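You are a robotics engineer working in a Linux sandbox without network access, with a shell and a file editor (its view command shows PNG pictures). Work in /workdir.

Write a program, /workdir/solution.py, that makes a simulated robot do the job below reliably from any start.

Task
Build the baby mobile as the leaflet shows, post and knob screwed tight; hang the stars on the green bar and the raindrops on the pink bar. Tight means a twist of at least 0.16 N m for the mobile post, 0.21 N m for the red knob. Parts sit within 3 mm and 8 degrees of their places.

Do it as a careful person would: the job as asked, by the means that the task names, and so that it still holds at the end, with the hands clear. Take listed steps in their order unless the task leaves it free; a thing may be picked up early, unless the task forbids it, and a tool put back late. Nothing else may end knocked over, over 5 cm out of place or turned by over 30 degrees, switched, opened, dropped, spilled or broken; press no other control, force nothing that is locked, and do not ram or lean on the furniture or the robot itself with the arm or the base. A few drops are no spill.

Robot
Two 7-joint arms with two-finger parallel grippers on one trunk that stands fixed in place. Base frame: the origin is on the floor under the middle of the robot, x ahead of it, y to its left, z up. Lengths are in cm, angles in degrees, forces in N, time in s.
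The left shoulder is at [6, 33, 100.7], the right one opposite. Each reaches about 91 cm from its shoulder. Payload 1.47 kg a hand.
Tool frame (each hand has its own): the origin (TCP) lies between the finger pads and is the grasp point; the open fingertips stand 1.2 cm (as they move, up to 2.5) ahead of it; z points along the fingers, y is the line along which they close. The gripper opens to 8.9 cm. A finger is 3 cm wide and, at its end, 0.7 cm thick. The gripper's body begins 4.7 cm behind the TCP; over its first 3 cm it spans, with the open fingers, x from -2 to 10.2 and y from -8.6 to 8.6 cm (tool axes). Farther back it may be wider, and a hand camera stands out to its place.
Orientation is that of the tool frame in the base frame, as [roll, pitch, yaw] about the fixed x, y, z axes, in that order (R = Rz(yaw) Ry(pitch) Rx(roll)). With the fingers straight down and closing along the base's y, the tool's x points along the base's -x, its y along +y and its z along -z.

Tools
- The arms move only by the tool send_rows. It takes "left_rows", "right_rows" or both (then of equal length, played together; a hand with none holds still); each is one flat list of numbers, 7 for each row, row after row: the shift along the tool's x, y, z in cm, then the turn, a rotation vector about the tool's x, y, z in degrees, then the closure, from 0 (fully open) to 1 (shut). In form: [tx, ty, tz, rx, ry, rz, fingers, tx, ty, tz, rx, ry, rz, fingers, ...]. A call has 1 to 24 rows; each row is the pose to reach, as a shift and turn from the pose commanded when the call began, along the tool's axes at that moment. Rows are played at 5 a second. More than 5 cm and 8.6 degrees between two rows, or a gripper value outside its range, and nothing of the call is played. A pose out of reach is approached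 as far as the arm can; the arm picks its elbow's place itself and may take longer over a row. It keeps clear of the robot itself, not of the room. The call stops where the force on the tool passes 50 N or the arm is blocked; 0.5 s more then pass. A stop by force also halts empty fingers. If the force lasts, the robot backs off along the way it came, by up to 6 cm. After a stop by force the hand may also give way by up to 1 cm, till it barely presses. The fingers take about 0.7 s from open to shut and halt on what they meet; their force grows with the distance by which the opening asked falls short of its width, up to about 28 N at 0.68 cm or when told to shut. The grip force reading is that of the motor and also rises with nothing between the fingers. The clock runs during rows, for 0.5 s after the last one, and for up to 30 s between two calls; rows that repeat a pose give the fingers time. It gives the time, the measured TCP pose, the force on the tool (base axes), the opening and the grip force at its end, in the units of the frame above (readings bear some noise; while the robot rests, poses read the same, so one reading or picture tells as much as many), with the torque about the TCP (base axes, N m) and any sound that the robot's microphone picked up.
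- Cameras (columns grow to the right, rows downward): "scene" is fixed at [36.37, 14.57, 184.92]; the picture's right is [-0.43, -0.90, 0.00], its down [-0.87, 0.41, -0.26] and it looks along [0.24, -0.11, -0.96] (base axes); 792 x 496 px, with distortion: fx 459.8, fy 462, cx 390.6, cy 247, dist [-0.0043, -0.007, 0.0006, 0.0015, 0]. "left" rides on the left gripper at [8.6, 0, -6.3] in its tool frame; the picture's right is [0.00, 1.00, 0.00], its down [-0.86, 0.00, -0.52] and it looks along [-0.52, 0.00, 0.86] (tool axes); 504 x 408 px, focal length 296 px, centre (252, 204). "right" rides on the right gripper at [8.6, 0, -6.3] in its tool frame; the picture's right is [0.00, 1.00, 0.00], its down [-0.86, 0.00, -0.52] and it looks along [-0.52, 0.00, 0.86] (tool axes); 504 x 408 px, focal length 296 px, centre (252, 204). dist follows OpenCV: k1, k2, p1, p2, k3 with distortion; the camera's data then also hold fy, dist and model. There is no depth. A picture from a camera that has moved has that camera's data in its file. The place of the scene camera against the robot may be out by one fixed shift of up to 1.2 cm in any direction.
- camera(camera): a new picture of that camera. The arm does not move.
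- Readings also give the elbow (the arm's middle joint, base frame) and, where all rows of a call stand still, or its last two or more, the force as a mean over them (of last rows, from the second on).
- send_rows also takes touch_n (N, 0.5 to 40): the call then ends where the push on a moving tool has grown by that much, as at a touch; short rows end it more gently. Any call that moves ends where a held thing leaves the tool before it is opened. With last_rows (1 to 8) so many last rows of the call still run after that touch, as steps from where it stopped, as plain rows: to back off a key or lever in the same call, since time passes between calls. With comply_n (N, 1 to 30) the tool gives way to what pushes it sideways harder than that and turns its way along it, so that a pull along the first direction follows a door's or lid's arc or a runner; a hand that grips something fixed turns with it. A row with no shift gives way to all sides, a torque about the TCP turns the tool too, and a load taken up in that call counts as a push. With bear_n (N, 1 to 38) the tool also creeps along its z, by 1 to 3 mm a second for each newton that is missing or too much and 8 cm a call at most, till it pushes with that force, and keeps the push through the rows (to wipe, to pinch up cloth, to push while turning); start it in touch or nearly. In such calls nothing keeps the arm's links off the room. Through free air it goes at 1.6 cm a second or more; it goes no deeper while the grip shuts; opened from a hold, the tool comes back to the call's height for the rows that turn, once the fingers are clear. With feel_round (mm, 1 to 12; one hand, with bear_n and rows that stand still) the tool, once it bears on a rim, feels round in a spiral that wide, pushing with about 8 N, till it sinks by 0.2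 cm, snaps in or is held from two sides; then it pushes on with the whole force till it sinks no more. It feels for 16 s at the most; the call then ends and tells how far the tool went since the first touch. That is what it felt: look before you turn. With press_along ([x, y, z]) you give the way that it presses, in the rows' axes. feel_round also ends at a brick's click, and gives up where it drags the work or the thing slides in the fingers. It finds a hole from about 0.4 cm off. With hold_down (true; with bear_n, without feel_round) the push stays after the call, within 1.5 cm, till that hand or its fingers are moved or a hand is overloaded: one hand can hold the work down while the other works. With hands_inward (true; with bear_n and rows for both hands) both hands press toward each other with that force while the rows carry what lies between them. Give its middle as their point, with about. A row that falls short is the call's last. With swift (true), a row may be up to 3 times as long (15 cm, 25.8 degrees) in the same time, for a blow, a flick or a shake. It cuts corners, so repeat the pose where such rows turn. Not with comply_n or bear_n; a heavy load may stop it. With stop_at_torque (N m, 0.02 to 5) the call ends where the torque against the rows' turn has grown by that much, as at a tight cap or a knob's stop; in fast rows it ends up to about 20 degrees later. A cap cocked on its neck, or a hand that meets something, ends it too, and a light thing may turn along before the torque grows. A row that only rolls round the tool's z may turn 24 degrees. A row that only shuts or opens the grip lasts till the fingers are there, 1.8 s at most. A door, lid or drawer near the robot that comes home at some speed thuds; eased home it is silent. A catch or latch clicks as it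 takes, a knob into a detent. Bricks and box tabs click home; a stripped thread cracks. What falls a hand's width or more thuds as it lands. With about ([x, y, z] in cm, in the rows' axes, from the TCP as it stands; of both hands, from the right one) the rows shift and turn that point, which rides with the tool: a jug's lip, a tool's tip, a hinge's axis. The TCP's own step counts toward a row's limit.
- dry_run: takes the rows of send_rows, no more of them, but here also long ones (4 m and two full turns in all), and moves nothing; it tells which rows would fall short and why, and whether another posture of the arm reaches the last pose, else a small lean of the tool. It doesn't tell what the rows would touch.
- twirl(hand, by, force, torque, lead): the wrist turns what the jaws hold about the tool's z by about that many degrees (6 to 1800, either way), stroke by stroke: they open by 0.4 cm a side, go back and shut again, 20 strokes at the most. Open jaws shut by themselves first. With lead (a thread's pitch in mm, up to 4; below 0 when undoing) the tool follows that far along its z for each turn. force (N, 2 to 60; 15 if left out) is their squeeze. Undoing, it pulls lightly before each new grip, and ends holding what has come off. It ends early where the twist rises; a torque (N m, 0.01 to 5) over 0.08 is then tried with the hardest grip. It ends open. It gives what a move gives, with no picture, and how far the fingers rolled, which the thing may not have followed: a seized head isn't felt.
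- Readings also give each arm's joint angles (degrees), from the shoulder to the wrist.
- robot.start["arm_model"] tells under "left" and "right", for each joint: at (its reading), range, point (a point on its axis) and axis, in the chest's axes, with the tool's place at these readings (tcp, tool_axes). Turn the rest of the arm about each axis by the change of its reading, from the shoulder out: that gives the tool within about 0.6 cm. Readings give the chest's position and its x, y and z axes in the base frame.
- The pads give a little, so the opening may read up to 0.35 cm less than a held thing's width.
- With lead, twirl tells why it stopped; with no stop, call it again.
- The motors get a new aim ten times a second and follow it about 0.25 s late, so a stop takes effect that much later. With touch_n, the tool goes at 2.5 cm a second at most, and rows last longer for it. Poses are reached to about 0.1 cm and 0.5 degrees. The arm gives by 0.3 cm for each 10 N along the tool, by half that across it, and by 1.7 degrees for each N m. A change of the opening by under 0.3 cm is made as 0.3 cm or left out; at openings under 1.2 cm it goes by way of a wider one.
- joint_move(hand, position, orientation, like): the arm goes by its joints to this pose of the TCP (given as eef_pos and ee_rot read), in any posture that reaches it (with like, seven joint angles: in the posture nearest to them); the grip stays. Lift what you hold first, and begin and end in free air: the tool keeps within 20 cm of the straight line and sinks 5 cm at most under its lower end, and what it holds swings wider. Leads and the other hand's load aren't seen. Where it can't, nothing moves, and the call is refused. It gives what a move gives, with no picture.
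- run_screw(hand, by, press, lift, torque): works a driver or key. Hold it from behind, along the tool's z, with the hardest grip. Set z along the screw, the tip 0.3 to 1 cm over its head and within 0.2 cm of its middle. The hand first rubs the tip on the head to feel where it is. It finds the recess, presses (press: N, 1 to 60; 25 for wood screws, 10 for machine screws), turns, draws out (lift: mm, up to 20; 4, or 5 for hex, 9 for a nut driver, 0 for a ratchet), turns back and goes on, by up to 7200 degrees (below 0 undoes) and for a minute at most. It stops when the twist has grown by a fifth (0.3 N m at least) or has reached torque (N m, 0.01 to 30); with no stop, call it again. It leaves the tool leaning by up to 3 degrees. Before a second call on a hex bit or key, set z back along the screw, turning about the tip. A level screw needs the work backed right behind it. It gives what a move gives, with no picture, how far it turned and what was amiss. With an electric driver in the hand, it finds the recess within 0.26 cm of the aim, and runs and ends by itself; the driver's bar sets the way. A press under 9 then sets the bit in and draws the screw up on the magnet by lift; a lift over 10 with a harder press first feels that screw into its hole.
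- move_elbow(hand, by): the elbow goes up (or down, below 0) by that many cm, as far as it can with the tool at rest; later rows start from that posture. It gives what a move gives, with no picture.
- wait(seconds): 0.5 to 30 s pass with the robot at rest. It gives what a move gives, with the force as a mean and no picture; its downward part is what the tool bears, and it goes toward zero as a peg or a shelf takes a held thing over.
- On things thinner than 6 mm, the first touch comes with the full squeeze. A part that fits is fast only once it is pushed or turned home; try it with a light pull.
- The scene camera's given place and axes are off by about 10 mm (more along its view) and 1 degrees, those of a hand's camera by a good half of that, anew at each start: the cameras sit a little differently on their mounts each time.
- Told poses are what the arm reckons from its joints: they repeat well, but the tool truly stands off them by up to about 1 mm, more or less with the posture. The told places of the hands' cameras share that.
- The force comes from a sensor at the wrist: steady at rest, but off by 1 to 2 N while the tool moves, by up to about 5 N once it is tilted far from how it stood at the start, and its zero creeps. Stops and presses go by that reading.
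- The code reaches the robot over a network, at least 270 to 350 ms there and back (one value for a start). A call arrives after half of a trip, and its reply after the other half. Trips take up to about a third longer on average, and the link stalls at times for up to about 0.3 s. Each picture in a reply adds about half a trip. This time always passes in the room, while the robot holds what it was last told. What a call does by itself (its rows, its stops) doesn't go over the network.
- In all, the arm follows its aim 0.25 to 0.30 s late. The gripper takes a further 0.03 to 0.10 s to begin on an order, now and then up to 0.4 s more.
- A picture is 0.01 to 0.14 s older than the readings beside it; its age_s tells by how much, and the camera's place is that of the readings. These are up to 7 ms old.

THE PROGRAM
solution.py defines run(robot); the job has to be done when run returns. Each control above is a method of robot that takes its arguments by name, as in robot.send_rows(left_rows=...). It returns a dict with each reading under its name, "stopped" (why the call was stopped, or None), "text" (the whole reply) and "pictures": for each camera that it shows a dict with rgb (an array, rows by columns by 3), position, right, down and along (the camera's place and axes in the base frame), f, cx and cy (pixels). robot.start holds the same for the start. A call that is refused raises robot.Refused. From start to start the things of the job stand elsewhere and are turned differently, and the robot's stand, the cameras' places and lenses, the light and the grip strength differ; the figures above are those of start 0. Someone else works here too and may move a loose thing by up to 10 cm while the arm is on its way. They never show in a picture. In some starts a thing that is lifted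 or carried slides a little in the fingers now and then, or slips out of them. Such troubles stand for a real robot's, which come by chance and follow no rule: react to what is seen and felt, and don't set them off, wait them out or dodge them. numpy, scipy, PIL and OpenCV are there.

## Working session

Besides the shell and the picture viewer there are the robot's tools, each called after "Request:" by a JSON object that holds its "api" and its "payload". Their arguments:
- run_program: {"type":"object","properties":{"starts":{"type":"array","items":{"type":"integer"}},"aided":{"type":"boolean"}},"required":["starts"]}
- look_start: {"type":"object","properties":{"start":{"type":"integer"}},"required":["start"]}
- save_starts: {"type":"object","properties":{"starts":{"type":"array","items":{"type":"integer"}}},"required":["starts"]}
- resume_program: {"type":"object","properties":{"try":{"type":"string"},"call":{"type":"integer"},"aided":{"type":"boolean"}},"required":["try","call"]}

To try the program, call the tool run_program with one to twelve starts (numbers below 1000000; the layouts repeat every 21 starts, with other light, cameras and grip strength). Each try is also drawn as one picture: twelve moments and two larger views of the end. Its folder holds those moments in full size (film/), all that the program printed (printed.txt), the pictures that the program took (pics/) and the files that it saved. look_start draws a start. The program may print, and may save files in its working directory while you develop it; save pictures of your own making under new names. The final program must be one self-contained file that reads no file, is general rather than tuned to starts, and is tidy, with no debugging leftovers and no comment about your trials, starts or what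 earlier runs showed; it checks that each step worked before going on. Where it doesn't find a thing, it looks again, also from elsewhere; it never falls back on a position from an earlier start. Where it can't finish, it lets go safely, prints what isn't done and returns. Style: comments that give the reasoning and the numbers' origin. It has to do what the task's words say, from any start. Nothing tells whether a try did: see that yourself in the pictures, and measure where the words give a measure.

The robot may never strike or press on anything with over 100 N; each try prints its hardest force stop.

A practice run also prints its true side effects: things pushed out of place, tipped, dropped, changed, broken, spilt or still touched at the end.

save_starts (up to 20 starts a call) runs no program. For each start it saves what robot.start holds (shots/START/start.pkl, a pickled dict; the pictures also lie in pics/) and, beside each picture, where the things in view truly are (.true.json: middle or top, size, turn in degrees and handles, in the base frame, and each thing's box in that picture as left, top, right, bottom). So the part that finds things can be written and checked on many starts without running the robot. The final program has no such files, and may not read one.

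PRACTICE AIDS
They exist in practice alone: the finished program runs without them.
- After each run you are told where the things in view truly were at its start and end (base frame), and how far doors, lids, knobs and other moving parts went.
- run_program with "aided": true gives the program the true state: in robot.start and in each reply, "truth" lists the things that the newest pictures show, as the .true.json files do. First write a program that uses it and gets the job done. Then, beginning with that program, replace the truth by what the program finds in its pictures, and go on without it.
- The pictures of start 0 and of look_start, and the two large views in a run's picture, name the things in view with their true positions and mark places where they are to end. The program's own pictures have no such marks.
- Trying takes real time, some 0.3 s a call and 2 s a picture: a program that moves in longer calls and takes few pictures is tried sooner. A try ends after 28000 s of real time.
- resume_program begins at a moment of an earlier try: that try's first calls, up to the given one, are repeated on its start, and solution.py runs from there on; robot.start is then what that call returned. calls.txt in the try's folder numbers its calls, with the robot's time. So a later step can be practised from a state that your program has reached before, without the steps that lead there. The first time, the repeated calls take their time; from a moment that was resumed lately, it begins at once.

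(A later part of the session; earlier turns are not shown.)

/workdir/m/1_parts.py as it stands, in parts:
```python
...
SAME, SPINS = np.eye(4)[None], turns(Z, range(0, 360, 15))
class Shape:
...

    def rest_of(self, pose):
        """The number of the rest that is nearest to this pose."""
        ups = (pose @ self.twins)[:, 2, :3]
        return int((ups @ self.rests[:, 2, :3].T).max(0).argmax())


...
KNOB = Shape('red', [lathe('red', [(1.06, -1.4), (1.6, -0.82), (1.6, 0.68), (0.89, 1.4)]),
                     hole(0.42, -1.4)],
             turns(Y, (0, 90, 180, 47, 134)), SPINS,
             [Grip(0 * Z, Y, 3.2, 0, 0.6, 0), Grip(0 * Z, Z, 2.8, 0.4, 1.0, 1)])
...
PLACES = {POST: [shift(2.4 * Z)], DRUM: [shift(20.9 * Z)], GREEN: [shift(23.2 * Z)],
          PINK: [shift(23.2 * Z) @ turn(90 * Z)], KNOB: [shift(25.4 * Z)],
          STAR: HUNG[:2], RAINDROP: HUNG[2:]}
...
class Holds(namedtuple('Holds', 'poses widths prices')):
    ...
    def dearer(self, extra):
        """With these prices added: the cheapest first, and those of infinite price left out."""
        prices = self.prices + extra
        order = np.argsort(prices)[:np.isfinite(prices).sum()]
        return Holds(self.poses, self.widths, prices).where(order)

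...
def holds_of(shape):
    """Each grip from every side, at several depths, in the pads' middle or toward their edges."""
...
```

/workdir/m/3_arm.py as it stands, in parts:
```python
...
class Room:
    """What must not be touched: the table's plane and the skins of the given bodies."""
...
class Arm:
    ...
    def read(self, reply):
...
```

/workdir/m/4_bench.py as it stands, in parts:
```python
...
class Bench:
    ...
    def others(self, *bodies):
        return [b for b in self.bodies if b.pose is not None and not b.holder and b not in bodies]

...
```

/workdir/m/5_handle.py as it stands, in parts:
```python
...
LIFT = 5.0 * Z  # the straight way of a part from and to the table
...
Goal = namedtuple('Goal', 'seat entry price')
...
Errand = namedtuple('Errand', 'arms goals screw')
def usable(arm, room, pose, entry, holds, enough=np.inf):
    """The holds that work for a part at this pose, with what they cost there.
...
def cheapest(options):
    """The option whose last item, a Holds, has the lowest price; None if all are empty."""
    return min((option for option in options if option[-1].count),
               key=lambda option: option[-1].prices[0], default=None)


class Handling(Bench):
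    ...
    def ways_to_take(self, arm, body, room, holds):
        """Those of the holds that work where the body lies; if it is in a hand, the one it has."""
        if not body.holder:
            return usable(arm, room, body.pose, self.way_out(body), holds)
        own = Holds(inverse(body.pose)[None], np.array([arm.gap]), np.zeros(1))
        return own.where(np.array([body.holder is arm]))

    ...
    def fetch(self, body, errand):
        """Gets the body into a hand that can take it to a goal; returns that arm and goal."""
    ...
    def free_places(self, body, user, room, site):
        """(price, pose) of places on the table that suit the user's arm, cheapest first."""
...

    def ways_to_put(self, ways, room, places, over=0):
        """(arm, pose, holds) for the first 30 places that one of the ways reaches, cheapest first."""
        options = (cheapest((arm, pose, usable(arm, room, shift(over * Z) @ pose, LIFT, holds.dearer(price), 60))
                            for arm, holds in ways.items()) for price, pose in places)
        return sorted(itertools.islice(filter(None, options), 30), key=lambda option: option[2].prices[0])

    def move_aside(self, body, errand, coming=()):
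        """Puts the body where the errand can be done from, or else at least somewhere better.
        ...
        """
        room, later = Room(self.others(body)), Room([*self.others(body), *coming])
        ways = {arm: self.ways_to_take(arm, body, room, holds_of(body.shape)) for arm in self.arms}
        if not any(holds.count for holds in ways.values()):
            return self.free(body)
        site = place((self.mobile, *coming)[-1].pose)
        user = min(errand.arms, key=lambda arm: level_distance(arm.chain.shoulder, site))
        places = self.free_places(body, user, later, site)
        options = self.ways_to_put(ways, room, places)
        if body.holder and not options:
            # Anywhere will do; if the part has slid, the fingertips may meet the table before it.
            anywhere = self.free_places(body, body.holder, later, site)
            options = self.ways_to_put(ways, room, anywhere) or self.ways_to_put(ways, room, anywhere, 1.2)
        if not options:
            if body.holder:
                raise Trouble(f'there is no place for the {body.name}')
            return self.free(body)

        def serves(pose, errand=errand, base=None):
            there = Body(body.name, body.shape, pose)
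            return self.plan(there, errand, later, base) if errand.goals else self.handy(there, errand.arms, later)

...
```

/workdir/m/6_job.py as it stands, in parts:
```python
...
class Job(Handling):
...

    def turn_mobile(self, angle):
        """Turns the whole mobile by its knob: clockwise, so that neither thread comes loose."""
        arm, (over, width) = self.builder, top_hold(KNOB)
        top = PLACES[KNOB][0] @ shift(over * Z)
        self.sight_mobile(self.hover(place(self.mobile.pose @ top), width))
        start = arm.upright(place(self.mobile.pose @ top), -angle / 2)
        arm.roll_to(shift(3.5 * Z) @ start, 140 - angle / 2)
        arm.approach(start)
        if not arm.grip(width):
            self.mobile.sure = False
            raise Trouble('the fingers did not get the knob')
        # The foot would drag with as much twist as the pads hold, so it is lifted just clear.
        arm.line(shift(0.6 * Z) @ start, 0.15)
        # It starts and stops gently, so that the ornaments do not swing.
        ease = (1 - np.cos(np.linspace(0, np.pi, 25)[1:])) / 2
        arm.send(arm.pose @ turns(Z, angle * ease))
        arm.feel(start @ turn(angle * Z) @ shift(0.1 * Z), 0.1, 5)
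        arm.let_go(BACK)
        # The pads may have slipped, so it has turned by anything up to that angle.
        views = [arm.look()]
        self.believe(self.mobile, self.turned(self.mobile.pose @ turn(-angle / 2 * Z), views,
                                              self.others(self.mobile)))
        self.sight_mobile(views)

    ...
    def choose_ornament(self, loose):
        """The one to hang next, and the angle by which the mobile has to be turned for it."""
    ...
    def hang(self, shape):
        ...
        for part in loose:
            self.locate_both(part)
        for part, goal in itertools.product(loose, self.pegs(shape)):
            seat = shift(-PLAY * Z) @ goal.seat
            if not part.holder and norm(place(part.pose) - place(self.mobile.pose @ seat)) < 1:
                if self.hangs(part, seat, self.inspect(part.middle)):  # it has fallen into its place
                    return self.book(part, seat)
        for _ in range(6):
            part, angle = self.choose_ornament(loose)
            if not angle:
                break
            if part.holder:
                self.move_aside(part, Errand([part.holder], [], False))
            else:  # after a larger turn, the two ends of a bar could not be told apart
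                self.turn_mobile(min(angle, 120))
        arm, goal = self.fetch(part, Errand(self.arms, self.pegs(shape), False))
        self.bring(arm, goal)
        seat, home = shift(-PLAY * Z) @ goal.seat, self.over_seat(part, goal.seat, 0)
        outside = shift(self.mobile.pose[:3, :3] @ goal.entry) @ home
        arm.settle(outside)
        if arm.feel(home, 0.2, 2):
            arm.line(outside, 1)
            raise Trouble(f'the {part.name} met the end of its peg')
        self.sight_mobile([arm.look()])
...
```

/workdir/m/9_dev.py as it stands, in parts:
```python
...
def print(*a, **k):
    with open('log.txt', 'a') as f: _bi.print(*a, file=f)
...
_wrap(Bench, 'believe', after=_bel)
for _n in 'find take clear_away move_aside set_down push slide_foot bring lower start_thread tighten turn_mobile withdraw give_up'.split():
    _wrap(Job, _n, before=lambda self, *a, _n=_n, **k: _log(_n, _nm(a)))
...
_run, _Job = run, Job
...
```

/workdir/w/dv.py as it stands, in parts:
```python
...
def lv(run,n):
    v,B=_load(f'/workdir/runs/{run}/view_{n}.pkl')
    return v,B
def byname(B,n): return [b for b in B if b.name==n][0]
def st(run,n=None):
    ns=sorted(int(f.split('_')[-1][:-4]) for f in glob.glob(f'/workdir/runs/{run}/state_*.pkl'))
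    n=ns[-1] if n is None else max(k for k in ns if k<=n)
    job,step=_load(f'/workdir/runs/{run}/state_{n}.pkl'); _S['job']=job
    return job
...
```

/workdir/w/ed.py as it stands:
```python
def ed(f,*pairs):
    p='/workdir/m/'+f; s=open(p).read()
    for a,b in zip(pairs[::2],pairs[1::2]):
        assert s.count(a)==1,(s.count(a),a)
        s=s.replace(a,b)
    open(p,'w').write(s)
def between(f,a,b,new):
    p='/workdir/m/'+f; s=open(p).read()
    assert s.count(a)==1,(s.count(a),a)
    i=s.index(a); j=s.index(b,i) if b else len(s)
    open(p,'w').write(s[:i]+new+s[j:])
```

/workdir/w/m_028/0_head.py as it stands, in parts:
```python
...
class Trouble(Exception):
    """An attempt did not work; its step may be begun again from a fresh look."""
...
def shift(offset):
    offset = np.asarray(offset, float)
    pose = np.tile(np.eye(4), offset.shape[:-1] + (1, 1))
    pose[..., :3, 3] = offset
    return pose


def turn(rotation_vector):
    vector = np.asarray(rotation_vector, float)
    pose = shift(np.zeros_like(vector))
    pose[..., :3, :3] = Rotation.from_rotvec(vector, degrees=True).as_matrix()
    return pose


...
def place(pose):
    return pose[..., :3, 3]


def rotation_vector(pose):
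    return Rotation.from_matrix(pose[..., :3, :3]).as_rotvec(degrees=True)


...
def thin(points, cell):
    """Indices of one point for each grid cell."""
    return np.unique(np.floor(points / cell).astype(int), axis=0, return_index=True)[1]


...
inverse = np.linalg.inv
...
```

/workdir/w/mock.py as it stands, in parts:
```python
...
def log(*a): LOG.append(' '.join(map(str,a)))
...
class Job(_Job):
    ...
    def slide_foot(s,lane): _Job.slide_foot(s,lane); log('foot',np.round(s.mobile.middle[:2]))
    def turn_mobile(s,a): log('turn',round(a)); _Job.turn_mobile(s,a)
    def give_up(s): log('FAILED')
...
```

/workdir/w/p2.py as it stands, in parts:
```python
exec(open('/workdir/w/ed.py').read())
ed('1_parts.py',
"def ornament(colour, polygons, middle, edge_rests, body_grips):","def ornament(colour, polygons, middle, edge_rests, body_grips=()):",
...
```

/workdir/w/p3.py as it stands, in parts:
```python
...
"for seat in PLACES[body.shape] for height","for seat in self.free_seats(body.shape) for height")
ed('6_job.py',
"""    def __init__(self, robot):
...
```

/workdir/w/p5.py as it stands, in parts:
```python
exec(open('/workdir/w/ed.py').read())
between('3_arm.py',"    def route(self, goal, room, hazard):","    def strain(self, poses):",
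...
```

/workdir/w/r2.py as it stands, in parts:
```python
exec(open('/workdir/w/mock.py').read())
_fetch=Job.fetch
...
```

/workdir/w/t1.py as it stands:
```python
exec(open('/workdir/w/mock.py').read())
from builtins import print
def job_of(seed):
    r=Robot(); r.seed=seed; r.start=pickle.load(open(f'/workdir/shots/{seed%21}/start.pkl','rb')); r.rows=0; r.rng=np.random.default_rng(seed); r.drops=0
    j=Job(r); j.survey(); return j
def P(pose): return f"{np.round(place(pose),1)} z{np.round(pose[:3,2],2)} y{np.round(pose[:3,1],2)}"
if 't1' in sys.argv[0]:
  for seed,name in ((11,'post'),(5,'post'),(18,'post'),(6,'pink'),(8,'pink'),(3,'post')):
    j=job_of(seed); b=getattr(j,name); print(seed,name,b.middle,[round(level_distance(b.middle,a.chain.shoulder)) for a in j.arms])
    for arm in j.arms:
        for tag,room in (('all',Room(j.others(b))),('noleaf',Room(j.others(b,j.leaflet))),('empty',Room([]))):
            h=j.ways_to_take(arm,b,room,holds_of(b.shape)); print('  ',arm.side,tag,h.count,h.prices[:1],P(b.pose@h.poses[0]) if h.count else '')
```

```bash
cd /workdir; cat m/3_arm.py
```

```text
# ---------------------------------------------------------------- arm kinematics

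APART = 19  # the robot lets a wrist come about 18 cm near the other arm's column


class Chain:
    """One arm's joints, in degrees, from the model that the robot gives at the start."""

    def __init__(self, start, side):
        model = start['arm_model'][side]
        chest, tool = shift(start['chest position']), shift(model['tcp'])
        chest[:3, :3] = np.transpose(start['chest axes'])
        tool[:3, :3] = np.transpose(model['tool_axes'])
        self.tool = chest @ frame(tool[:3, 2], tool[:3, 0], place(tool))
        self.at, self.range = np.array(model['at']), np.array(model['range'])
        self.points = carry(chest, np.array(model['point']))
        self.axes = unit(np.array(model['axis']) @ chest[:3, :3].T)
        # With all joints at zero the arm stands straight up in the x-z plane.
        upright, points, axes = (part[0] for part in self.forward(np.zeros((1, 7))))
        self.shoulder = points[0]
        self.neighbour = carry(chest, np.array(model['point']) * (1, -1, 1))[0]  # the other shoulder
        self.signs = np.sign(axes @ (Y + Z))
        links = np.diff(points[[0, 3, 4]], axis=0)
        self.lengths, self.slants = norm(links), np.arctan2(links[:, 0], links[:, 2])
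        self.wrist_side, _, self.wrist_back = np.abs(place(upright) - points[4])

    def forward(self, joints):
        """Tool poses, joint points and joint axes for a stack of joint angles."""
        steps = turn(((joints - self.at)[..., None] * self.axes).reshape(-1, 3)).reshape(-1, 7, 4, 4)
        steps[..., :3, 3] = self.points - np.einsum('njab,jb->nja', steps[..., :3, :3], self.points)
        for j in range(1, 7):
            steps[:, j] = steps[:, j - 1] @ steps[:, j]
        points = np.einsum('njab,jb->nja', steps[..., :3, :3], self.points) + place(steps)
        return steps[:, 6] @ self.tool, points, np.einsum('njab,jb->nja', steps[..., :3, :3], self.axes)

    def solve(self, poses):
        """Elbow-up joint angles for a stack of tool poses, and their strain (inf: out of reach)."""
        up, down = self.branch(poses, 1), self.branch(poses, -1)
        better = down[1] < up[1]
        return np.where(better[:, None], down[0], up[0]), np.where(better, down[1], up[1])

    def branch(self, poses, bend):
        """The wrist sits to the forearm's side of the tool's axis, so the two are found in turns."""
        along, (upper, fore) = poses[:, :3, 2], self.lengths
        back = place(poses) - self.wrist_back * along - self.shoulder
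        forearm = unit(back) - 0.4 * Z
        for _ in range(6):
            side = -bend * unit(forearm - along * np.sum(forearm * along, 1, keepdims=True))
            wrist = back + self.wrist_side * side
            out, span = unit(wrist * (X + Y)), norm(wrist)
            elbow = np.arccos(np.clip((span ** 2 - upper ** 2 - fore ** 2) / (2 * upper * fore), -1, 1))
            lean = (np.arctan2(norm(wrist[:, :2]), wrist[:, 2])
                    - np.arctan2(fore * np.sin(elbow), upper + fore * np.cos(elbow)))
            dip = (lean + elbow - self.slants[1])[:, None]
            before, forearm = forearm, out * np.sin(dip) + Z * np.cos(dip)
        hinge = np.cross(along, side)

        def roll(a, b, axis):
            return np.arctan2(np.sum(np.cross(a, b) * axis, 1), np.sum(a * b, 1))

        joints = np.degrees(np.column_stack([
            np.arctan2(out[:, 1], out[:, 0]), lean - self.slants[0], 0 * lean,
            elbow + self.slants[0] - self.slants[1], roll(np.cross(Z, out), hinge, forearm),
            roll(forearm, along, hinge), roll(-side, poses[:, :3, 0], along)])) * self.signs
        room = np.minimum(joints - self.range[:, 0], self.range[:, 1] - joints).min(1)
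        elbow, wrist_turn, wrist_bend = np.degrees(elbow), np.abs(joints[:, 4]), np.abs(joints[:, 5])
        apart = level_distance(wrist + self.shoulder, self.neighbour) - APART
        reached = ((elbow > 12) & (room > 12) & (wrist_turn < 135) & (apart > 3)
                   & (norm(forearm - before) < 0.02))
        # A straight elbow or wrist leaves the arm no way to make small corrections.
        strain = (2 * ramp(elbow, 40, 10) ** 2 + ramp(room, 40, 10) + ramp(wrist_bend, 35, 10)
                  + (wrist_turn / 110) ** 2 + (joints[:, 6] / 220) ** 2 + 0.5 * (bend < 0)
                  + ramp(apart, 12, 3))
        return joints, np.where(reached, strain, np.inf)

    def follow(self, poses, joints):
        """The joint angles by which the robot will track these rows, or None if it cannot.

        Like its controller, this takes the least joint motion from each row to the next.
        """
        path = []
        for pose in poses:
            before = joints
            for _ in range(8):
                now, points, axes = (part[0] for part in self.forward(joints[None]))
                error = np.r_[(place(pose) - place(now)) / 30,
                              np.radians(rotation_vector(pose @ inverse(now)))]
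                if norm(error) < 2e-3:
                    break
                jacobian = np.vstack([np.cross(axes, place(now) - points).T / 30, axes.T])
                joints = joints + np.degrees(
                    jacobian.T @ np.linalg.solve(jacobian @ jacobian.T + 1e-3 * np.eye(6), error))
            room = np.minimum(joints - self.range[:, 0], self.range[:, 1] - joints).min()
            if norm(error) > 4e-3 or room < 2 or np.abs(joints - before).max() > 25:
                return None
            path.append(joints)

    def links(self, joints):
        """Balls along the forearm and wrist, for a stack of joint angles."""
        points = self.forward(joints)[1]
        share = np.linspace(0, 1, 5)[:, None]
        return points[:, 3, None] * (1 - share) + points[:, 4, None] * share, np.full(5, 6.0)


def straight(start, goal, step=3.0, step_angle=7.0):
    """Rows along a straight line, with no more than these steps between them."""
    offset, vector = place(goal) - place(start), rotation_vector(goal @ inverse(start))
    count = int(max(norm(offset) / step, norm(vector) / step_angle)) + 1
    share = np.arange(1, count + 1)[:, None] / count
    poses = turn(share * vector) @ start
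    poses[:, :3, 3] = place(start) + share * offset
    return poses


class Room:
    """What must not be touched: the table's plane and the skins of the given bodies."""

    FAR = 4.0  # larger gaps are all as good

    def __init__(self, bodies):
        points = [carry(b.pose, b.shape.skin) for b in bodies] + [np.zeros((1, 3))]
        self.tree = cKDTree(np.vstack(points))

    def gap(self, centres, radii, table=True):
        """For each set of balls, its least distance from anything."""
        distance = self.tree.query(centres, distance_upper_bound=np.max(radii) + self.FAR)[0]
        if table:
            distance = np.minimum(distance, centres[..., 2] - TABLE)
        return np.minimum((distance - radii).min(-1), self.FAR)

    def hand_gap(self, poses, gap, table=True):
        balls = hand_balls(gap)
        return self.gap(carry(poses, balls[:, :3]), balls[:, 3], table)

    def body_gap(self, poses, shape, table=True):
        return self.gap(carry(poses, shape.skin[thin(shape.skin, 0.9)]), 0, table)


# ---------------------------------------------------------------- moving an arm

SPARE = 1.3  # how much wider than a part the fingers open


class Arm:
    """Moves one arm and keeps its latest readings."""

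    def __init__(self, robot, side):
        self.robot, self.side = robot, side
        self.chain = Chain(robot.start, side)
        self.outward = np.sign(self.chain.shoulder[1])
        self.closure, self.held, self.parked = 0.0, None, False
        self.gripped = self.first_seen = None  # the held part's pose at first: as aimed, as fitted
        self.missed = []  # poses that it did not get to
        self.random = np.random.default_rng(0)
        self.read(robot.start)
        self.camera = Camera(robot.start['pictures'][side], self.pose)

    def read(self, reply):
        def reading(name):
            return np.array(reply[f'{self.side}_{name}'], float)

        self.pose = shift(reading('eef_pos'))
        self.pose[:3, :3] = Rotation.from_euler('xyz', reading('ee_rot'), degrees=True).as_matrix()
        self.joints, self.gap = reading('joint angles'), float(reading('finger_gap'))
        self.force, self.torque = reading('contact_force'), reading('torque')

    def rest(self):
        self.read(self.robot.wait(seconds=0.5))

    def look(self):
        """A View from the hand, taken at rest so that picture and reading agree."""
        self.rest()
        picture = self.robot.camera(camera=self.side)['pictures'][self.side]
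        fingers = [Body('finger', shape, shift((0, side * self.gap / 2, fingertip(self.gap))), self)
                   for shape, side in zip(FINGERS, (-1, 1))]
        return View(picture, self.camera, self.pose, fingers)

    def send(self, poses, **options):
        """Plays the poses as rows; tells why it stopped, if it did.

        Rows count from the measured pose, so each call also makes up for the last one's error.
        """
        for first in range(0, len(poses), 24):
            if first and not alike(self.pose, poses[first], 5, 8.6):  # the most that a row may step
                return 'it fell short'
            steps = inverse(self.pose) @ np.array(poses[first:first + 24])
            rows = np.c_[place(steps), rotation_vector(steps), np.full(len(steps), self.closure)]
            reply = self.robot.send_rows(**{self.side + '_rows': rows.ravel().tolist()}, **options)
            self.read(reply)
            if self.held and self.gap < 0.3:
                lost = self.unload()
                lost.sure = False
                raise Trouble(f'the {lost.name} slipped out of the fingers')
            if reply['stopped']:
                return reply['stopped']
        return None

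    def play(self, poses):
        self.parked = False
        stopped = self.send(poses)
        if stopped or norm(place(self.pose) - place(poses[-1])) > 1.0:
            self.missed.append(poses[-1])
            raise Trouble(f'the {self.side} arm did not arrive: {stopped or "out of reach"}')

    def line(self, goal, step=3.0, step_angle=7.0):
        self.play(straight(self.pose, goal, step, step_angle))

    def settle(self, goal):
        """Goes to a near pose as exactly as the readings can tell."""
        for _ in range(3):
            self.line(goal, 1.5, 5)
            if alike(goal, self.pose, 0.035, 0.16):
                break

    def feel(self, goal, step=0.2, force=3.0):
        """Goes slowly toward the goal; True if it touched something on the way."""
        return bool(self.send(straight(self.pose, goal, step, 2), touch_n=force))

    def approach(self, goal):
        """Brings the empty fingers to a part, ready to stop should they meet something."""
        if not self.feel(goal, 0.4, 5):
            self.settle(goal)
        elif norm(place(goal) - place(self.pose)) > 0.4:
            self.missed.append(goal)
            raise Trouble(f'the {self.side} fingers met something')

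    def fingers(self, gap):
        closure = float(np.clip(1 - gap / OPEN, 0, 1))
        if abs(closure - self.closure) > 0.01:
            self.closure = closure
            self.send([self.pose])

    def grip(self, width):
        """Shuts the fingers; True if they stop at that width. The pads give by up to 0.35 cm."""
        self.fingers(0)
        return -0.5 < self.gap - width < 0.3

    def let_go(self, back):
        """Opens a little and draws the fingers back along their length."""
        if self.closure == 1:
            self.fingers(self.gap + SPARE)
        self.line(self.pose @ shift(-back * Z), 1.5)

    def unload(self):
        """Books the held body as lying where it is now."""
        body, self.held = self.held, None
        body.pose, body.holder = self.pose @ body.pose, None
        return body

    def upright(self, point, roll):
        """The tool pointing down at the point, rolled clockwise from the middle of the last joint."""
        pose = frame(-Z, point - self.chain.shoulder, point)
        return pose @ turn((roll + self.outward * self.chain.solve(pose[None])[0][0, 6]) * Z)

    def roll_to(self, goal, angle):
        """Rolls the empty hand by that angle about its own axis, and ends at the goal."""
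        self.play(goal @ turns(Z, np.linspace(-angle, 0, int(abs(angle) / 20) + 2)))
        self.settle(goal)

    def clearance(self, room, poses, joints):
        """The least distance of hand, forearm and load from anything, for each pose."""
        links, radii = self.chain.links(joints)
        gaps = np.min([room.hand_gap(poses, self.gap), room.gap(links, radii),
                       level_distance(links, self.chain.neighbour).min(1) - APART], 0)
        if self.held:
            gaps = np.minimum(gaps, room.body_gap(poses @ self.held.pose, self.held.shape))
        # The arm's own column stands under its shoulder; the hand is about 12 cm in radius.
        return np.minimum(gaps, level_distance(place(poses), self.chain.shoulder) - 22)

    def rows_along(self, corners):
        """Evenly spaced rows, and their joint angles, along a polyline of joint angles."""
        joints = np.vstack([np.linspace(a, b, int(np.abs(b - a).max() / 2) + 2)
                            for a, b in zip(corners, corners[1:])])
        poses = self.chain.forward(joints)[0]
        steps = inverse(poses[:-1]) @ poses[1:]
        size = np.maximum(norm(place(steps)) / (3.0 if self.held else 4.0),
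                          norm(rotation_vector(steps)) / 7.5)
        length = np.r_[0, np.cumsum(size)]
        marks = np.linspace(0, length[-1], int(length[-1]) + 2)
        joints = np.column_stack([np.interp(marks, length, column) for column in joints.T])
        return self.chain.forward(joints)[0], joints

    def doorways(self, pose, joints, count):
        """Joint angles at the pose or, ever more often, at a pose 10 cm back from it or over it."""
        ways = (Z, -pose[:3, 2], unit((self.chain.shoulder - place(pose)) * (X + Y)))
        paths = (self.chain.follow(straight(pose, shift(10 * way) @ pose), joints) for way in ways)
        ends = np.array([joints] + [path[-1] for path in paths if path is not None])
        far = self.random.random(count) < np.linspace(-0.2, 2, count)
        return ends[far * self.random.integers(len(ends), size=count), None]

    def detours(self, goal, end, hazard, count=600):
        """Polylines of joint angles to the goal, over random corners; the cheapest first.

        hazard(points) is the price of carrying the load over those points.
        """
        first, last = self.doorways(self.pose, self.joints, count), self.doorways(goal, end, count)
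        share = self.random.choice((0, 0.15, 0.35), (count, 2, 1)) * [[1], [-1]] + [[0], [1]]
        detour = self.random.normal((0, -14, 0, 6, 0, 0, 0), (14, 14, 0, 18, 0, 10, 0), (count, 2, 7))
        detour[..., 5] -= detour[..., 1] + detour[..., 3]  # the wrist keeps the tool's pitch
        detour *= (2.5 * np.linspace(0, 1, count) ** 1.3)[:, None, None]
        middle = np.clip(first + share * (last - first) + detour, *(self.chain.range + (8, -8)).T)
        corners = np.concatenate([0 * first + self.joints, first, middle, last, 0 * last + end], 1)
        halves = corners.repeat(2, 1)
        halves = (halves[:, 1:] + halves[:, :-1]) / 2
        points = place(self.chain.forward(halves.reshape(-1, 7))[0]).reshape(count, -1, 3)
        price = norm(np.diff(points, axis=1)).sum(1) + 0.1 * norm(np.diff(corners, axis=1)).sum(1)
        if self.held:
            price += hazard(points).sum(1)
        return corners[np.argsort(price)]

    def route(self, goal, room, hazard):
        """Rows to the goal that keep clear of the room, or None."""
        (end,), (strain,) = self.chain.solve(goal[None])
        if strain == np.inf:
            return None
        at_ends = self.clearance(room, np.array([self.pose, goal]), np.array([self.joints, end]))
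        for margin in (2.5, 1.8, 1.2, 1.2):  # the arm cuts corners by about 1 cm
            for way in self.detours(goal, end, hazard):
                poses, joints = self.rows_along(way)
                poses[-1] = goal
                gone = np.r_[0, np.cumsum(norm(np.diff(place(poses), axis=0)))]
                need = np.minimum(margin, np.minimum(at_ends[0] + gone / 8,
                                                     at_ends[1] + (gone[-1] - gone) / 8) - 0.25)
                if (self.clearance(room, poses, joints) < need).any():
                    continue
                joints = self.chain.follow(poses, self.joints)
                if joints is not None and room.gap(*self.chain.links(joints)).min() > 0.5:
                    return poses[1:]
        return None

    def strain(self, poses):
        """The price of each pose for this arm; poses like one that it has missed cost more."""
        strain = self.chain.solve(poses)[1]
        for missed in self.missed:
            parallel = norm((poses - missed)[:, :3, :3]).max(1) < 0.4
            strain += 3 * (parallel & (norm(place(poses) - place(missed)) < 12))
        return strain

    def park(self):
        """Also takes the elbow-up posture that all plans assume; rows slowly drift away from it."""
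        joints = self.chain.solve(self.parking[None])[0][0]
        if np.abs(joints - self.joints).max() > 8:
            angles = Rotation.from_matrix(self.parking[:3, :3]).as_euler('xyz', degrees=True)
            self.read(self.robot.joint_move(hand=self.side, position=place(self.parking).tolist(),
                                            orientation=angles.tolist(), like=joints.tolist()))
        self.parked = True

    @property
    def parking(self):
        """Beside the work, high over the table, the camera facing away from the robot."""
        return frame(-Z, X + 0.8 * self.outward * Y, self.chain.shoulder + (27, 23 * self.outward, 3))
```

```bash
cd /workdir; cat w/ed.py; cat w/dv.py; ls runs/029_start101 | head -60; W=170 w/L 029_start101 417 520 | cut -c1-170 | head -60
```

```text
def ed(f,*pairs):
    p='/workdir/m/'+f; s=open(p).read()
    for a,b in zip(pairs[::2],pairs[1::2]):
        assert s.count(a)==1,(s.count(a),a)
        s=s.replace(a,b)
    open(p,'w').write(s)
def between(f,a,b,new):
    p='/workdir/m/'+f; s=open(p).read()
    assert s.count(a)==1,(s.count(a),a)
    i=s.index(a); j=s.index(b,i) if b else len(s)
    open(p,'w').write(s[:i]+new+s[j:])
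import sys,glob,pickle,os,json,time
sys.path.insert(0,'/workdir')
exec(''.join(open(f).read() for f in sorted(glob.glob('/workdir/m/[0-9]*.py'))))
exec(open('/workdir/w/dbg.py').read())
def lv(run,n):
    v,B=_load(f'/workdir/runs/{run}/view_{n}.pkl')
    return v,B
def byname(B,n): return [b for b in B if b.name==n][0]
def st(run,n=None):
    ns=sorted(int(f.split('_')[-1][:-4]) for f in glob.glob(f'/workdir/runs/{run}/state_*.pkl'))
    n=ns[-1] if n is None else max(k for k in ns if k<=n)
    job,step=_load(f'/workdir/runs/{run}/state_{n}.pkl'); _S['job']=job
    return job
import builtins; print=builtins.print
def _log(*a): pass
def pic(run,name):
    d=json.load(open(f'/workdir/runs/{run}/pics/{name}.json')); d['rgb']=cv2.imread(f'/workdir/runs/{run}/pics/{name}.png')[...,::-1].copy(); return d
calls.txt
film
film.png
log.txt
pics
printed.txt
solution.py
state_417.pkl
state_590.pkl
view_424.pkl
view_428.pkl
view_433.pkl
view_436.pkl
view_444.pkl
view_448.pkl
view_454.pkl
view_457.pkl
view_460.pkl
view_468.pkl
view_472.pkl
view_478.pkl
view_481.pkl
view_484.pkl
view_490.pkl
view_494.pkl
view_500.pkl
view_503.pkl
view_506.pkl
view_514.pkl
view_518.pkl
view_524.pkl
view_527.pkl
view_530.pkl
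view_538.pkl
view_542.pkl
view_548.pkl
view_551.pkl
view_554.pkl
view_562.pkl
view_566.pkl
view_572.pkl
view_575.pkl
view_578.pkl
view_586.pkl
view_597.pkl
view_601.pkl
view_605.pkl
view_609.pkl
view_617.pkl
view_622.pkl
view_628.pkl
view_632.pkl
view_640.pkl
view_645.pkl
view_651.pkl
view_654.pkl
view_657.pkl
view_665.pkl
view_668.pkl
view_671.pkl
[417] === STEP 8 screw knob 0.21
[417] find knob
[428] knob 0.93 n 98 [64.81 14.15 75.44] [-179.9 -0. -179.5] err [-0.09 -0.05 0.05] ty -32.0 tt 180
[428] start_thread knob
[428] move_aside knob 
[428] take left knob 
[433] knob 0.93 n 69 [64.85 14.22 75.42] [-179.9 -0. -179.7] err [-0.05 0.02 0.02] ty -32.0 tt 180
[436] knob 0.96 n 152 [64.87 14.27 75.45] [-179.8 -0.1 -177.9] err [-0.03 0.07 0.05] ty -32.0 tt 180
[442] grip left True 3.13/3.2 27.1 [65.2 15.77 77.23] [179.3 -60.2 -102.4] F [-0.7 -0.3 0.1]
[445] set_down left 
[448] knob 0.86 n 64 [-0.95 -0.01 2.41] [-55.7 -12.4 81.5] held err [0. 0.07 -0.24] ty -34.0 tt 179
[448] in hand [-0.78 0. 2.22] [-59.1 -12.9 82.4] first [-0.79 -0.01 2.3] [-55.1 -12.3 81.4] err [0.02 0.16 -0.] ty -34.0 tt 179
[450] send {touch_n: 3.0} stopped in row 11 (left hand): the force on the to [62.9 34. 77.25] [179.8 -59.8 -105.1] F [-0.9 -0.5 0.5] T [0.01 -0.11 0.1] h=-23.94
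[454] knob 0.94 n 80 [62.49 32.51 75.38] [-179.8 -0. 177.3] err [-0.01 0.11 -0.02] ty -34.0 tt 180
[454] move_aside knob 
[454] take left knob 
[457] knob 0.89 n 68 [62.39 32.47 75.39] [-180. -0.1 -176.9] err [-0.11 0.07 -0.] ty -34.0 tt 180
[460] knob 0.93 n 146 [62.37 32.45 75.4] [-179.9 -0.2 178.4] err [-0.13 0.05 0.01] ty -34.0 tt 180
[466] grip left True 3.16/3.2 27.8 [62.35 32.43 77.3] [179.8 0. -1.8] F [0. 0.6 -0.1]
[469] set_down left 
[472] knob 0.85 n 71 [-0.11 -0.01 1.9] [-0.3 7.7 -179.9] held err [-0.31 0.07 -0.04] ty -32.0 tt 175
[472] in hand [0.07 -0.01 1.8] [-0.2 5.6 -180.] first [0.07 -0.01 1.8] [-0.2 5.6 -180.] err [-0.15 0.07 0.08] ty -32.0 tt 175
[474] send {touch_n: 3.0} stopped in row 9 (left hand): the force on the too [62.35 32.5 77.33] [179.7 -5.9 0.2] F [-0.2 0.4 0.] T [-0.07 -0.01 -0.03] h=-23.85
[478] knob 0.94 n 83 [62.79 32.47 75.38] [180. -0.2 -177.1] err [-0.11 -0.03 -0.01] ty -32.0 tt 180
[478] move_aside knob 
[478] take left knob 
[481] knob 0.93 n 70 [62.81 32.47 75.39] [-180. -0.1 177.2] err [-0.09 -0.03 -0.] ty -32.0 tt 180
[484] knob 0.96 n 154 [62.79 32.48 75.4] [-179.9 -0.3 176.7] err [-0.11 -0.02 0.01] ty -32.0 tt 180
[488] grip left True 3.20/3.2 27.7 [62.82 32.47 77.3] [179.5 0.5 -3.3] F [0.2 0.6 0.]
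[491] set_down left 
[494] knob 0.77 n 66 [-0.26 -0.02 1.93] [0.2 7.1 179.9] held err [-0.29 0.06 -0.08] ty -29.0 tt 174
[494] in hand [-0.07 -0.02 1.81] [0.3 5.5 -180.] first [-0.07 -0.02 1.81] [0.3 5.5 -180.] err [-0.11 0.06 0.06] ty -29.0 tt 174
[496] send {touch_n: 3.0} stopped in row 9 (left hand): the force on the too [62.34 32.42 77.37] [-179.9 -5.9 0.2] F [0.4 0.4 0.1] T [-0.07 0.04 -0.03] h=-23.84
[500] knob 0.92 n 77 [62.64 32.42 75.39] [-180. -0.1 177.4] err [-0.16 0.02 -0.01] ty -29.0 tt 180
[500] move_aside knob 
[500] take left knob 
[503] knob 0.93 n 71 [62.71 32.41 75.39] [-179.9 -0.1 -178.4] err [-0.09 0.01 -0.] ty -29.0 tt 180
[506] knob 0.96 n 148 [62.68 32.43 75.41] [-179.9 -0.2 -179.5] err [-0.12 0.03 0.01] ty -29.0 tt 180
[512] grip left True 3.20/3.2 27.7 [62.69 32.45 77.33] [179.8 0.2 0.9] F [0.2 0.4 -0.1]
[515] set_down left 
[518] knob 0.72 n 68 [-0.25 -0.01 1.95] [-0.6 7.5 -180.] held err [-0.3 0.01 -0.07] ty -30.0 tt 174
[518] in hand [-0.05 -0.01 1.82] [-0.4 5.4 -180.] first [-0.05 -0.01 1.82] [-0.4 5.4 -180.] err [-0.11 0.01 0.08] ty -30.0 tt 174
[520] send {touch_n: 3.0} stopped in row 10 (left hand): the force on the to [62.44 32.49 77.37] [179.7 -5.4 0.] F [0.1 0.4 0.2] T [-0.07 0.01 -0.03] h=-23.85
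```

```bash
cd /workdir; cat > w/u1.py <<'EOF'
exec(open('/workdir/w/dv.py').read())
job=st('029_start101',417)
b=job.knob
b.pose=shift((62.5,32.5,75.4))@turn(180*X); b.sure=True
errand=Errand([job.builder],[Goal(PLACES[KNOB][0]@spin,(1.2+1.5)*Z,0) for spin in SPINS[::3]],True)
room=Room(job.others(b)); later=room
ways={arm: job.ways_to_take(arm,b,room,holds_of(b.shape)) for arm in job.arms}
for a,h in ways.items():
    t=b.pose@h.poses
    print(a.side,h.count,np.unique(np.round(np.degrees(np.arccos(-t[:,2,2])))),np.unique(h.widths))
site=place(job.mobile.pose); print(site)
places=job.free_places(b,job.builder,later,site)
import collections
print(len(places),collections.Counter(KNOB.rest_of(p) for _,p in places))
print([KNOB.rest_of(p) for _,p in places[:48:5]])
t=time.time()
options=job.ways_to_put(ways,room,places); print(time.time()-t)
for arm,pose,h in options: print(arm.side,KNOB.rest_of(pose),np.round(place(pose)),np.round(h.prices[0],1),np.round(np.degrees(np.arccos(-(pose@h.poses[0])[2,2]))))
EOF
OMP_NUM_THREADS=1 python w/u1.py
```

```text
left 1113 [ 0. 15. 30. 45. 60.] [3.2]
right 0 [] []
[61.71  5.68 74.  ]
480 Counter({0: 96, 1: 96, 2: 96, 3: 96, 4: 96})
[0, 0, 0, 0, 0, 0, 0, 0, 0, 0]
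0.5273256301879883
left 1 [62. 32. 76.] 7.7 30.0
left 1 [62. 35. 76.] 7.7 30.0
left 1 [62. 32. 76.] 7.8 30.0
left 1 [65. 32. 76.] 7.8 30.0
left 1 [62. 35. 76.] 7.8 30.0
left 1 [65. 32. 76.] 7.8 30.0
left 1 [65. 35. 76.] 7.8 30.0
left 1 [62. 35. 76.] 7.9 30.0
left 1 [65. 35. 76.] 7.9 30.0
left 1 [63. 33. 76.] 7.9 30.0
left 1 [63. 32. 76.] 7.9 30.0
left 1 [63. 35. 76.] 8.0 30.0
left 1 [65. 33. 76.] 8.0 30.0
left 1 [65. 32. 76.] 8.0 30.0
left 1 [65. 35. 76.] 8.0 30.0
left 1 [62. 43. 76.] 8.0 30.0
left 1 [65. 35. 76.] 8.0 30.0
left 1 [63. 35. 76.] 8.0 30.0
left 1 [63. 43. 76.] 8.4 30.0
left 1 [62. 35. 76.] 8.8 30.0
left 1 [63. 35. 76.] 9.1 45.0
left 1 [65. 35. 76.] 9.1 45.0
left 1 [63. 33. 76.] 9.1 45.0
left 1 [65. 33. 76.] 9.1 45.0
left 1 [63. 32. 76.] 9.2 45.0
left 1 [65. 32. 76.] 9.2 45.0
left 1 [63. 35. 76.] 9.3 45.0
left 1 [65. 35. 76.] 9.3 45.0
left 1 [65. 35. 76.] 9.8 30.0
left 1 [63. 43. 76.] 10.0 45.0
```

```bash
cd /workdir; cat >> w/u1.py <<'EOF'
def tk(arm,body,holds): 
    t=body.pose@holds.poses; print('take',np.round(np.degrees(np.arccos(-t[:,2,2])))[:10],holds.prices[:10])
job.take=tk; job.set_down=lambda arm,pose: print('set',KNOB.rest_of(pose),place(pose))
job.move_aside(b,errand)
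for pose in (shift((64.81,14.15,75.4))@turn(180*X),):
    b.pose=pose; job.move_aside(b,errand)
EOF
OMP_NUM_THREADS=1 python w/u1.py | tail -4; diff <(sed -n '/def move_aside/,/def handy/p' runs/029_start101/solution.py) <(sed -n '/def move_aside/,/def handy/p' m/5_handle.py);  diff <(sed -n '/def free_places/,/def move_aside/p' runs/029_start101/solution.py) <(sed -n '/def free_places/,/def move_aside/p' m/5_handle.py)
```

```text
take [60. 60. 45.] [7.68 8.   8.94]
set 1 [62.5 32.5 75.6]
take [60. 60. 60. 60. 30. 30. 30. 60. 30. 60.] [12.27 12.27 12.47 12.99 13.45 13.52 13.55 13.59 13.7  13.71]
set 2 [62.5 32.5 75.4]
```

```bash
cd /workdir; cat > w/u2.py <<'EOF'
exec(open('/workdir/w/dv.py').read())
job=st('029_start101',417)
b=job.knob
v,B=lv('029_start101',481); b.pose=byname(B,'knob').pose; b.sure=True; print(b.pose)
errand=Errand([job.builder],[Goal(PLACES[KNOB][0]@spin,(1.2+1.5)*Z,0) for spin in SPINS[::3]],True)
room=Room(job.others(b)); later=room
ways={arm: job.ways_to_take(arm,b,room,holds_of(b.shape)) for arm in job.arms}
for a,h in ways.items():
    t=b.pose@h.poses
    print(a.side,h.count,np.unique(np.round(np.degrees(np.arccos(-t[:,2,2])))),np.unique(h.widths))
site=place(job.mobile.pose); print(site)
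places=job.free_places(b,job.builder,later,site)
options=job.ways_to_put(ways,room,places)
for arm,pose,h in options: print(arm.side,KNOB.rest_of(pose),np.round(place(pose)),np.round(h.prices[0],1),np.round(np.degrees(np.arccos(-(pose@h.poses[0])[2,2]))))
EOF
OMP_NUM_THREADS=1 python w/u2.py
```

```text
[[-1.   -0.05 -0.   62.79]
 [-0.05  1.   -0.   32.47]
 [ 0.    0.   -1.   75.38]
 [ 0.    0.    0.    1.  ]]
left 1073 [ 0. 15. 30. 45. 60.] [3.2]
right 1 [60.] [3.2]
[61.71  5.68 74.  ]
left 2 [62. 32. 75.] 8.0 0.0
left 2 [62. 32. 75.] 8.0 0.0
left 2 [62. 32. 75.] 8.0 0.0
left 2 [62. 32. 75.] 8.0 0.0
left 2 [62. 32. 75.] 8.0 0.0
left 2 [65. 32. 75.] 8.0 0.0
left 2 [62. 35. 75.] 8.1 0.0
left 2 [65. 32. 75.] 8.1 0.0
left 2 [62. 35. 75.] 8.1 0.0
left 2 [65. 32. 75.] 8.1 0.0
left 2 [62. 35. 75.] 8.1 0.0
left 2 [65. 32. 75.] 8.1 0.0
left 2 [62. 32. 75.] 8.1 0.0
left 2 [65. 32. 75.] 8.1 0.0
left 2 [62. 32. 75.] 8.1 0.0
left 2 [62. 35. 75.] 8.1 0.0
left 2 [65. 32. 75.] 8.1 0.0
left 2 [65. 32. 75.] 8.1 0.0
left 2 [62. 32. 75.] 8.1 0.0
left 2 [62. 32. 75.] 8.2 0.0
left 2 [62. 35. 75.] 8.2 0.0
left 2 [65. 32. 75.] 8.2 0.0
left 2 [65. 32. 75.] 8.2 0.0
left 2 [62. 32. 75.] 8.2 0.0
left 2 [62. 32. 75.] 8.2 nan
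left 2 [62. 35. 75.] 8.3 0.0
left 2 [65. 32. 75.] 8.3 0.0
left 2 [65. 32. 75.] 8.3 nan
left 2 [62. 32. 75.] 8.3 0.0
left 2 [65. 32. 75.] 8.4 0.0/workdir/w/u2.py:14: RuntimeWarning: invalid value encountered in arccos
  for arm,pose,h in options: print(arm.side,KNOB.rest_of(pose),np.round(place(pose)),np.round(h.prices[0],1),np.round(np.degrees(np.arccos(-(pose@h.poses[0])[2,2]))))
```

```bash
cd /workdir; cat > /tmp/e.py <<'EOF'
exec(open('/workdir/w/ed.py').read())
between('5_handle.py','    def ways_to_put(','    def move_aside','''    def ways_to_put(self, body, ways, room, places, over=0):
        """(arm, pose, holds) for the first 30 places that one of the ways reaches, cheapest first."""
        options = (cheapest((arm, twin, usable(arm, room, shift(over * Z) @ twin, LIFT, holds.dearer(price), 60))
                            for arm, holds in ways.items() for twin in body.shape.other_ways_up(pose))
                   for price, pose in places)
        return sorted(itertools.islice(filter(None, options), 30), key=lambda option: option[2].prices[0])

''')
ed('5_handle.py','options = self.ways_to_put(ways, room, places)','options = self.ways_to_put(body, ways, room, places)',
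'''            options = self.ways_to_put(ways, room, anywhere) or self.ways_to_put(ways, room, anywhere, 1.2)
''','''            options = (self.ways_to_put(body, ways, room, anywhere)
                       or self.ways_to_put(body, ways, room, anywhere, 1.2))
''','body.shape.other_ways_up(pose)','body.shape.rolled(pose)')
ed('1_parts.py','''    def rest_of(self, pose):''','''    def rolled(self, pose):
        """The pose, and those that look the same but have another side up, about 30 degrees apart."""
        poses = pose @ self.twins
        return poses[thin(poses[:, 2, :3] + 0.25, 0.5)]

    def rest_of(self, pose):''')
ed('6_job.py','''    def turn_mobile(self, angle):
        """Turns the whole mobile by its knob: clockwise, so that neither thread comes loose."""
''','''    def turn_mobile(self, angle):
        """Turns the whole mobile clockwise, so that neither thread comes loose.

        It goes in portions, since after half a turn the two ends of a bar could not be told apart.
        """
        for _ in range(6):
            if angle < 10:
                return
            before = self.mobile.pose
            self.turn_by_knob(angle / np.ceil(angle / 151))
            angle += rotation_vector(inverse(before) @ self.mobile.pose)[2]
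        raise Trouble('the mobile does not turn')

    def turn_by_knob(self, angle):
''')
between('6_job.py','''        for _ in range(6):
            part, angle = self.choose_ornament(loose)''','        arm, goal = self.fetch(part, Errand(self.arms, self.pegs','''        part, angle = self.choose_ornament(loose)
        if angle and part.holder:
            self.move_aside(part, Errand([part.holder], [], False))
            part, angle = self.choose_ornament(loose)
        self.turn_mobile(angle)
''')
EOF
python /tmp/e.py
python - <<'EOF'
p='/workdir/w/mock.py'; s=open(p).read()
s=s.replace("    def turn_mobile(s,a): log('turn',round(a)); _Job.turn_mobile(s,a)","    def turn_by_knob(s,a): log('turn',round(a)); p=s.mobile.pose; _Job.turn_by_knob(s,a); s.mobile.pose=p@turn(-a*Z)")
open(p,'w').write(s)
p='/workdir/m/9_dev.py'; s=open(p).read()
s=s.replace("tighten turn_mobile withdraw","tighten turn_by_knob withdraw")
open(p,'w').write(s)
EOF
sed -i 's/job.ways_to_put(ways/job.ways_to_put(b,ways/' w/u2.py; cat mk.sh; ./mk.sh; time OMP_NUM_THREADS=1 python w/u2.py | tail -31; head -20 w/lay.py
```

```text
#!/bin/bash
# mk.sh [final]
cd /workdir
if [ "$1" = final ]; then cat m/[0-8]*.py > solution.py; else cat m/[0-9]*.py > solution.py; fi
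OMP_NUM_THREADS=1 python -c "import solution" && wc -l solution.py
2372 solution.py
[61.71  5.68 74.  ]
left 1 [65. 32. 76.] 7.0 60.0
left 1 [65. 35. 76.] 7.1 60.0
left 1 [62. 32. 76.] 7.1 60.0
left 1 [62. 35. 76.] 7.1 60.0
left 1 [62. 32. 76.] 7.4 30.0
left 1 [62. 35. 76.] 7.4 30.0
left 1 [65. 32. 76.] 7.5 30.0
left 1 [62. 35. 76.] 7.6 30.0
left 1 [65. 35. 76.] 7.6 60.0
left 1 [65. 35. 76.] 7.6 30.0
left 1 [63. 33. 76.] 7.6 30.0
left 1 [65. 32. 76.] 7.6 60.0
left 1 [63. 32. 76.] 7.6 30.0
left 1 [65. 33. 76.] 7.6 30.0
left 1 [63. 35. 76.] 7.6 30.0
left 1 [65. 35. 76.] 7.7 30.0
left 1 [63. 35. 76.] 7.7 30.0
left 1 [65. 33. 76.] 7.8 60.0
left 1 [65. 32. 76.] 7.8 60.0
left 1 [65. 35. 76.] 7.9 60.0
left 1 [63. 33. 76.] 7.9 60.0
left 1 [63. 32. 76.] 7.9 60.0
left 1 [65. 32. 76.] 7.9 60.0
left 1 [63. 32. 76.] 7.9 45.0
left 1 [65. 35. 76.] 8.0 60.0
left 1 [63. 35. 76.] 8.0 60.0
left 1 [63. 35. 76.] 8.0 60.0
left 1 [63. 35. 76.] 8.0 45.0
left 1 [62. 35. 76.] 8.5 30.0
left 1 [65. 35. 76.] 9.5 30.0
exec(open('/workdir/w/dev.py').read())
import json
COL=dict(wood=(90,160,220),white=(255,255,255),shade=(255,255,255),green=(60,180,60),pink=(200,150,255),red=(30,30,220),yellow=(0,220,255),blue=(230,140,50),paper=(190,200,200),steel=(80,80,80),hole=(0,0,0),mask=(150,160,160))
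def top(B,title='',s=3.4):
    im=np.full((int(85*s),int(125*s),3),110,np.uint8)
    px=lambda P:np.int32(np.c_[(65-P[:,1])*s,(115-P[:,0])*s])
    for y in(33,-33):
        for r in(64.5,72): cv2.circle(im,tuple(px(np.array([[6,y]]))[0].tolist()),int(r*s),(60,60,60),1)
    for b in B:
        for p in b.shape.pieces: cv2.fillConvexPoly(im,cv2.convexHull(px(carry(b.pose,p.corners))),COL[p.colour])
    cv2.putText(im,title,(5,20),0,.7,(0,0,0),2); return im
def layout(st): return truth_bodies(json.load(open(f'/workdir/shots/{st}/pics/000_scene.true.json'))['things'])
if __name__=='__main__' and 'lay' in sys.argv[0]:
    sheet([top(layout(s),str(s)) for s in range(21)],4,'w/a.jpg')
real	0m8.449s
user	0m8.076s
sys	0m0.373s
```

```bash
cd /workdir; export OMP_NUM_THREADS=1; (python w/mock.py 0 1 2 3 5 > w/mock_a.txt 2>&1 &) ; timeout 560 python w/drop.py knob 0 22 2>&1 | cut -c1-330; cat w/mock_a.txt
```

```text
OK  knob 0 at [65. 12.] d12 rest 1 cpu 12: aside knob l [62 30] 1; aside knob l [65 32] 0
OK  knob 1 at [73.  9.] d14 rest 4 cpu 28: aside knob l [65 30] 2; aside knob l [62 30] 1; aside knob l [62 30] 0;   slow screw 28
OK  knob 2 at [63. 16.] d17 rest 3 cpu 4: aside knob l [65 30] 0
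OK  knob 3 at [56.  8.] d10 rest 0 cpu 8: aside knob l [58 25] 0
OK  knob 4 at [72.  3.] d17 rest 1 cpu 9: aside knob l [65 30] 1; aside knob l [65 30] 0
OK  knob 5 at [68. 19.] d17 rest 1 cpu 5: aside knob l [62 30] 0
OK  knob 6 at [67.  9.] d10 rest 2 cpu 9: aside knob l [62 35] 1; aside knob l [65 35] 0
OK  knob 7 at [65. 11.] d10 rest 1 cpu 9: aside knob l [62 30] 1; aside knob l [62 30] 0
OK  knob 8 at [54.  7.] d15 rest 0 cpu 7: aside knob l [60 18] 0
OK  knob 9 at [70.  4.] d11 rest 1 cpu 17: aside knob r [55 35] 0
OK  knob 10 at [57. 23.] d10 rest 4 cpu 24: aside knob l [58 60] 1; aside knob l [58 60] 0
OK  knob 11 at [70.  0.] d13 rest 2 cpu 13: aside knob l [62 25] 1; aside knob l [65 30] 0
OK  knob 12 at [75. 37.] d31 rest 2 cpu 12: aside knob l [65 42] 1; aside knob l [65 38] 0
OK  knob 13 at [80. -2.] d28 rest 3 cpu 23: push knob [80 -2]; aside knob r [62 22] 3
OK  knob 14 at [61.  8.] d10 rest 2 cpu 8: aside knob l [65 30] 1; aside knob l [65 30] 0
Trying again, since the left arm has no free way.
Trying again, since the left arm has no free way.
Trying again, since the left arm has no free way.
BAD knob 15 at [59. -3.] d11 rest 0 cpu 48:   TROUBLE screw the left arm has no free way ['start_thread', 'fetch', 'move_aside', 'take', 'go', 'travel'];   TROUBLE screw the left arm has no free way ['start_thread', 'fetch', 'move_aside', 'take', 'go', 'travel'];   TROUBLE screw the left arm has no free way ['start_thread', 'fet
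OK  knob 16 at [68. 18.] d15 rest 2 cpu 12: aside knob l [65 35] 1; aside knob l [65 35] 0
OK  knob 17 at [52.  0.] d10 rest 3 cpu 3: 
OK  knob 18 at [72.  5.] d13 rest 3 cpu 15: aside knob r [65 28] 3
Trying again, since the knob is out of reach.
Trying again, since the knob is out of reach.
Trying again, since the knob is out of reach.
BAD knob 19 at [82.  6.] d23 rest 0 cpu 29:   TROUBLE screw the knob is out of reach ['start_thread', 'fetch', 'move_aside', 'free'];   TROUBLE screw the knob is out of reach ['start_thread', 'fetch', 'move_aside', 'free'];   TROUBLE screw the knob is out of reach ['start_thread', 'fetch', 'move_aside', 'free']
OK  knob 20 at [70. 10.] d13 rest 1 cpu 7: aside knob l [62 30] 1; aside knob l [62 30] 0
OK  knob 21 at [53. 13.] d12 rest 3 cpu 1: 
#0 cpu 56 rows 1395: aside knob l [62 48] 0; aside post l [60 55] 0; turn 60; turn 90; turn 90; turn 90; turn 90; turn 90
#1 cpu 63 rows 1285: aside post l [62 55] 0; aside knob l [65 30] 0; turn 90; turn 90; turn 90; turn 90
#2 cpu 71 rows 1601: aside green bar l [65 45] 0; aside pink bar l [65 52] 0; aside post l [68 38] 0; foot [65 18]; aside knob l [75 42] 0; aside drum l [68 -8] 0; turn 90; turn 90; turn 90; turn 90; turn 90; turn 90
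#3 cpu 60 rows 1441: foot [55 -3]; aside post r [62 22] 1; aside post l [65 30] 0; turn 90; turn 90; turn 90; turn 90; turn 90; turn 90
#5 cpu 56 rows 1431: aside raindrop r [ 65 -35] 0; aside post l [60 55] 1; aside post l [60 55] 0; turn 90; turn 90; turn 90; turn 90; turn 90; turn 90
```

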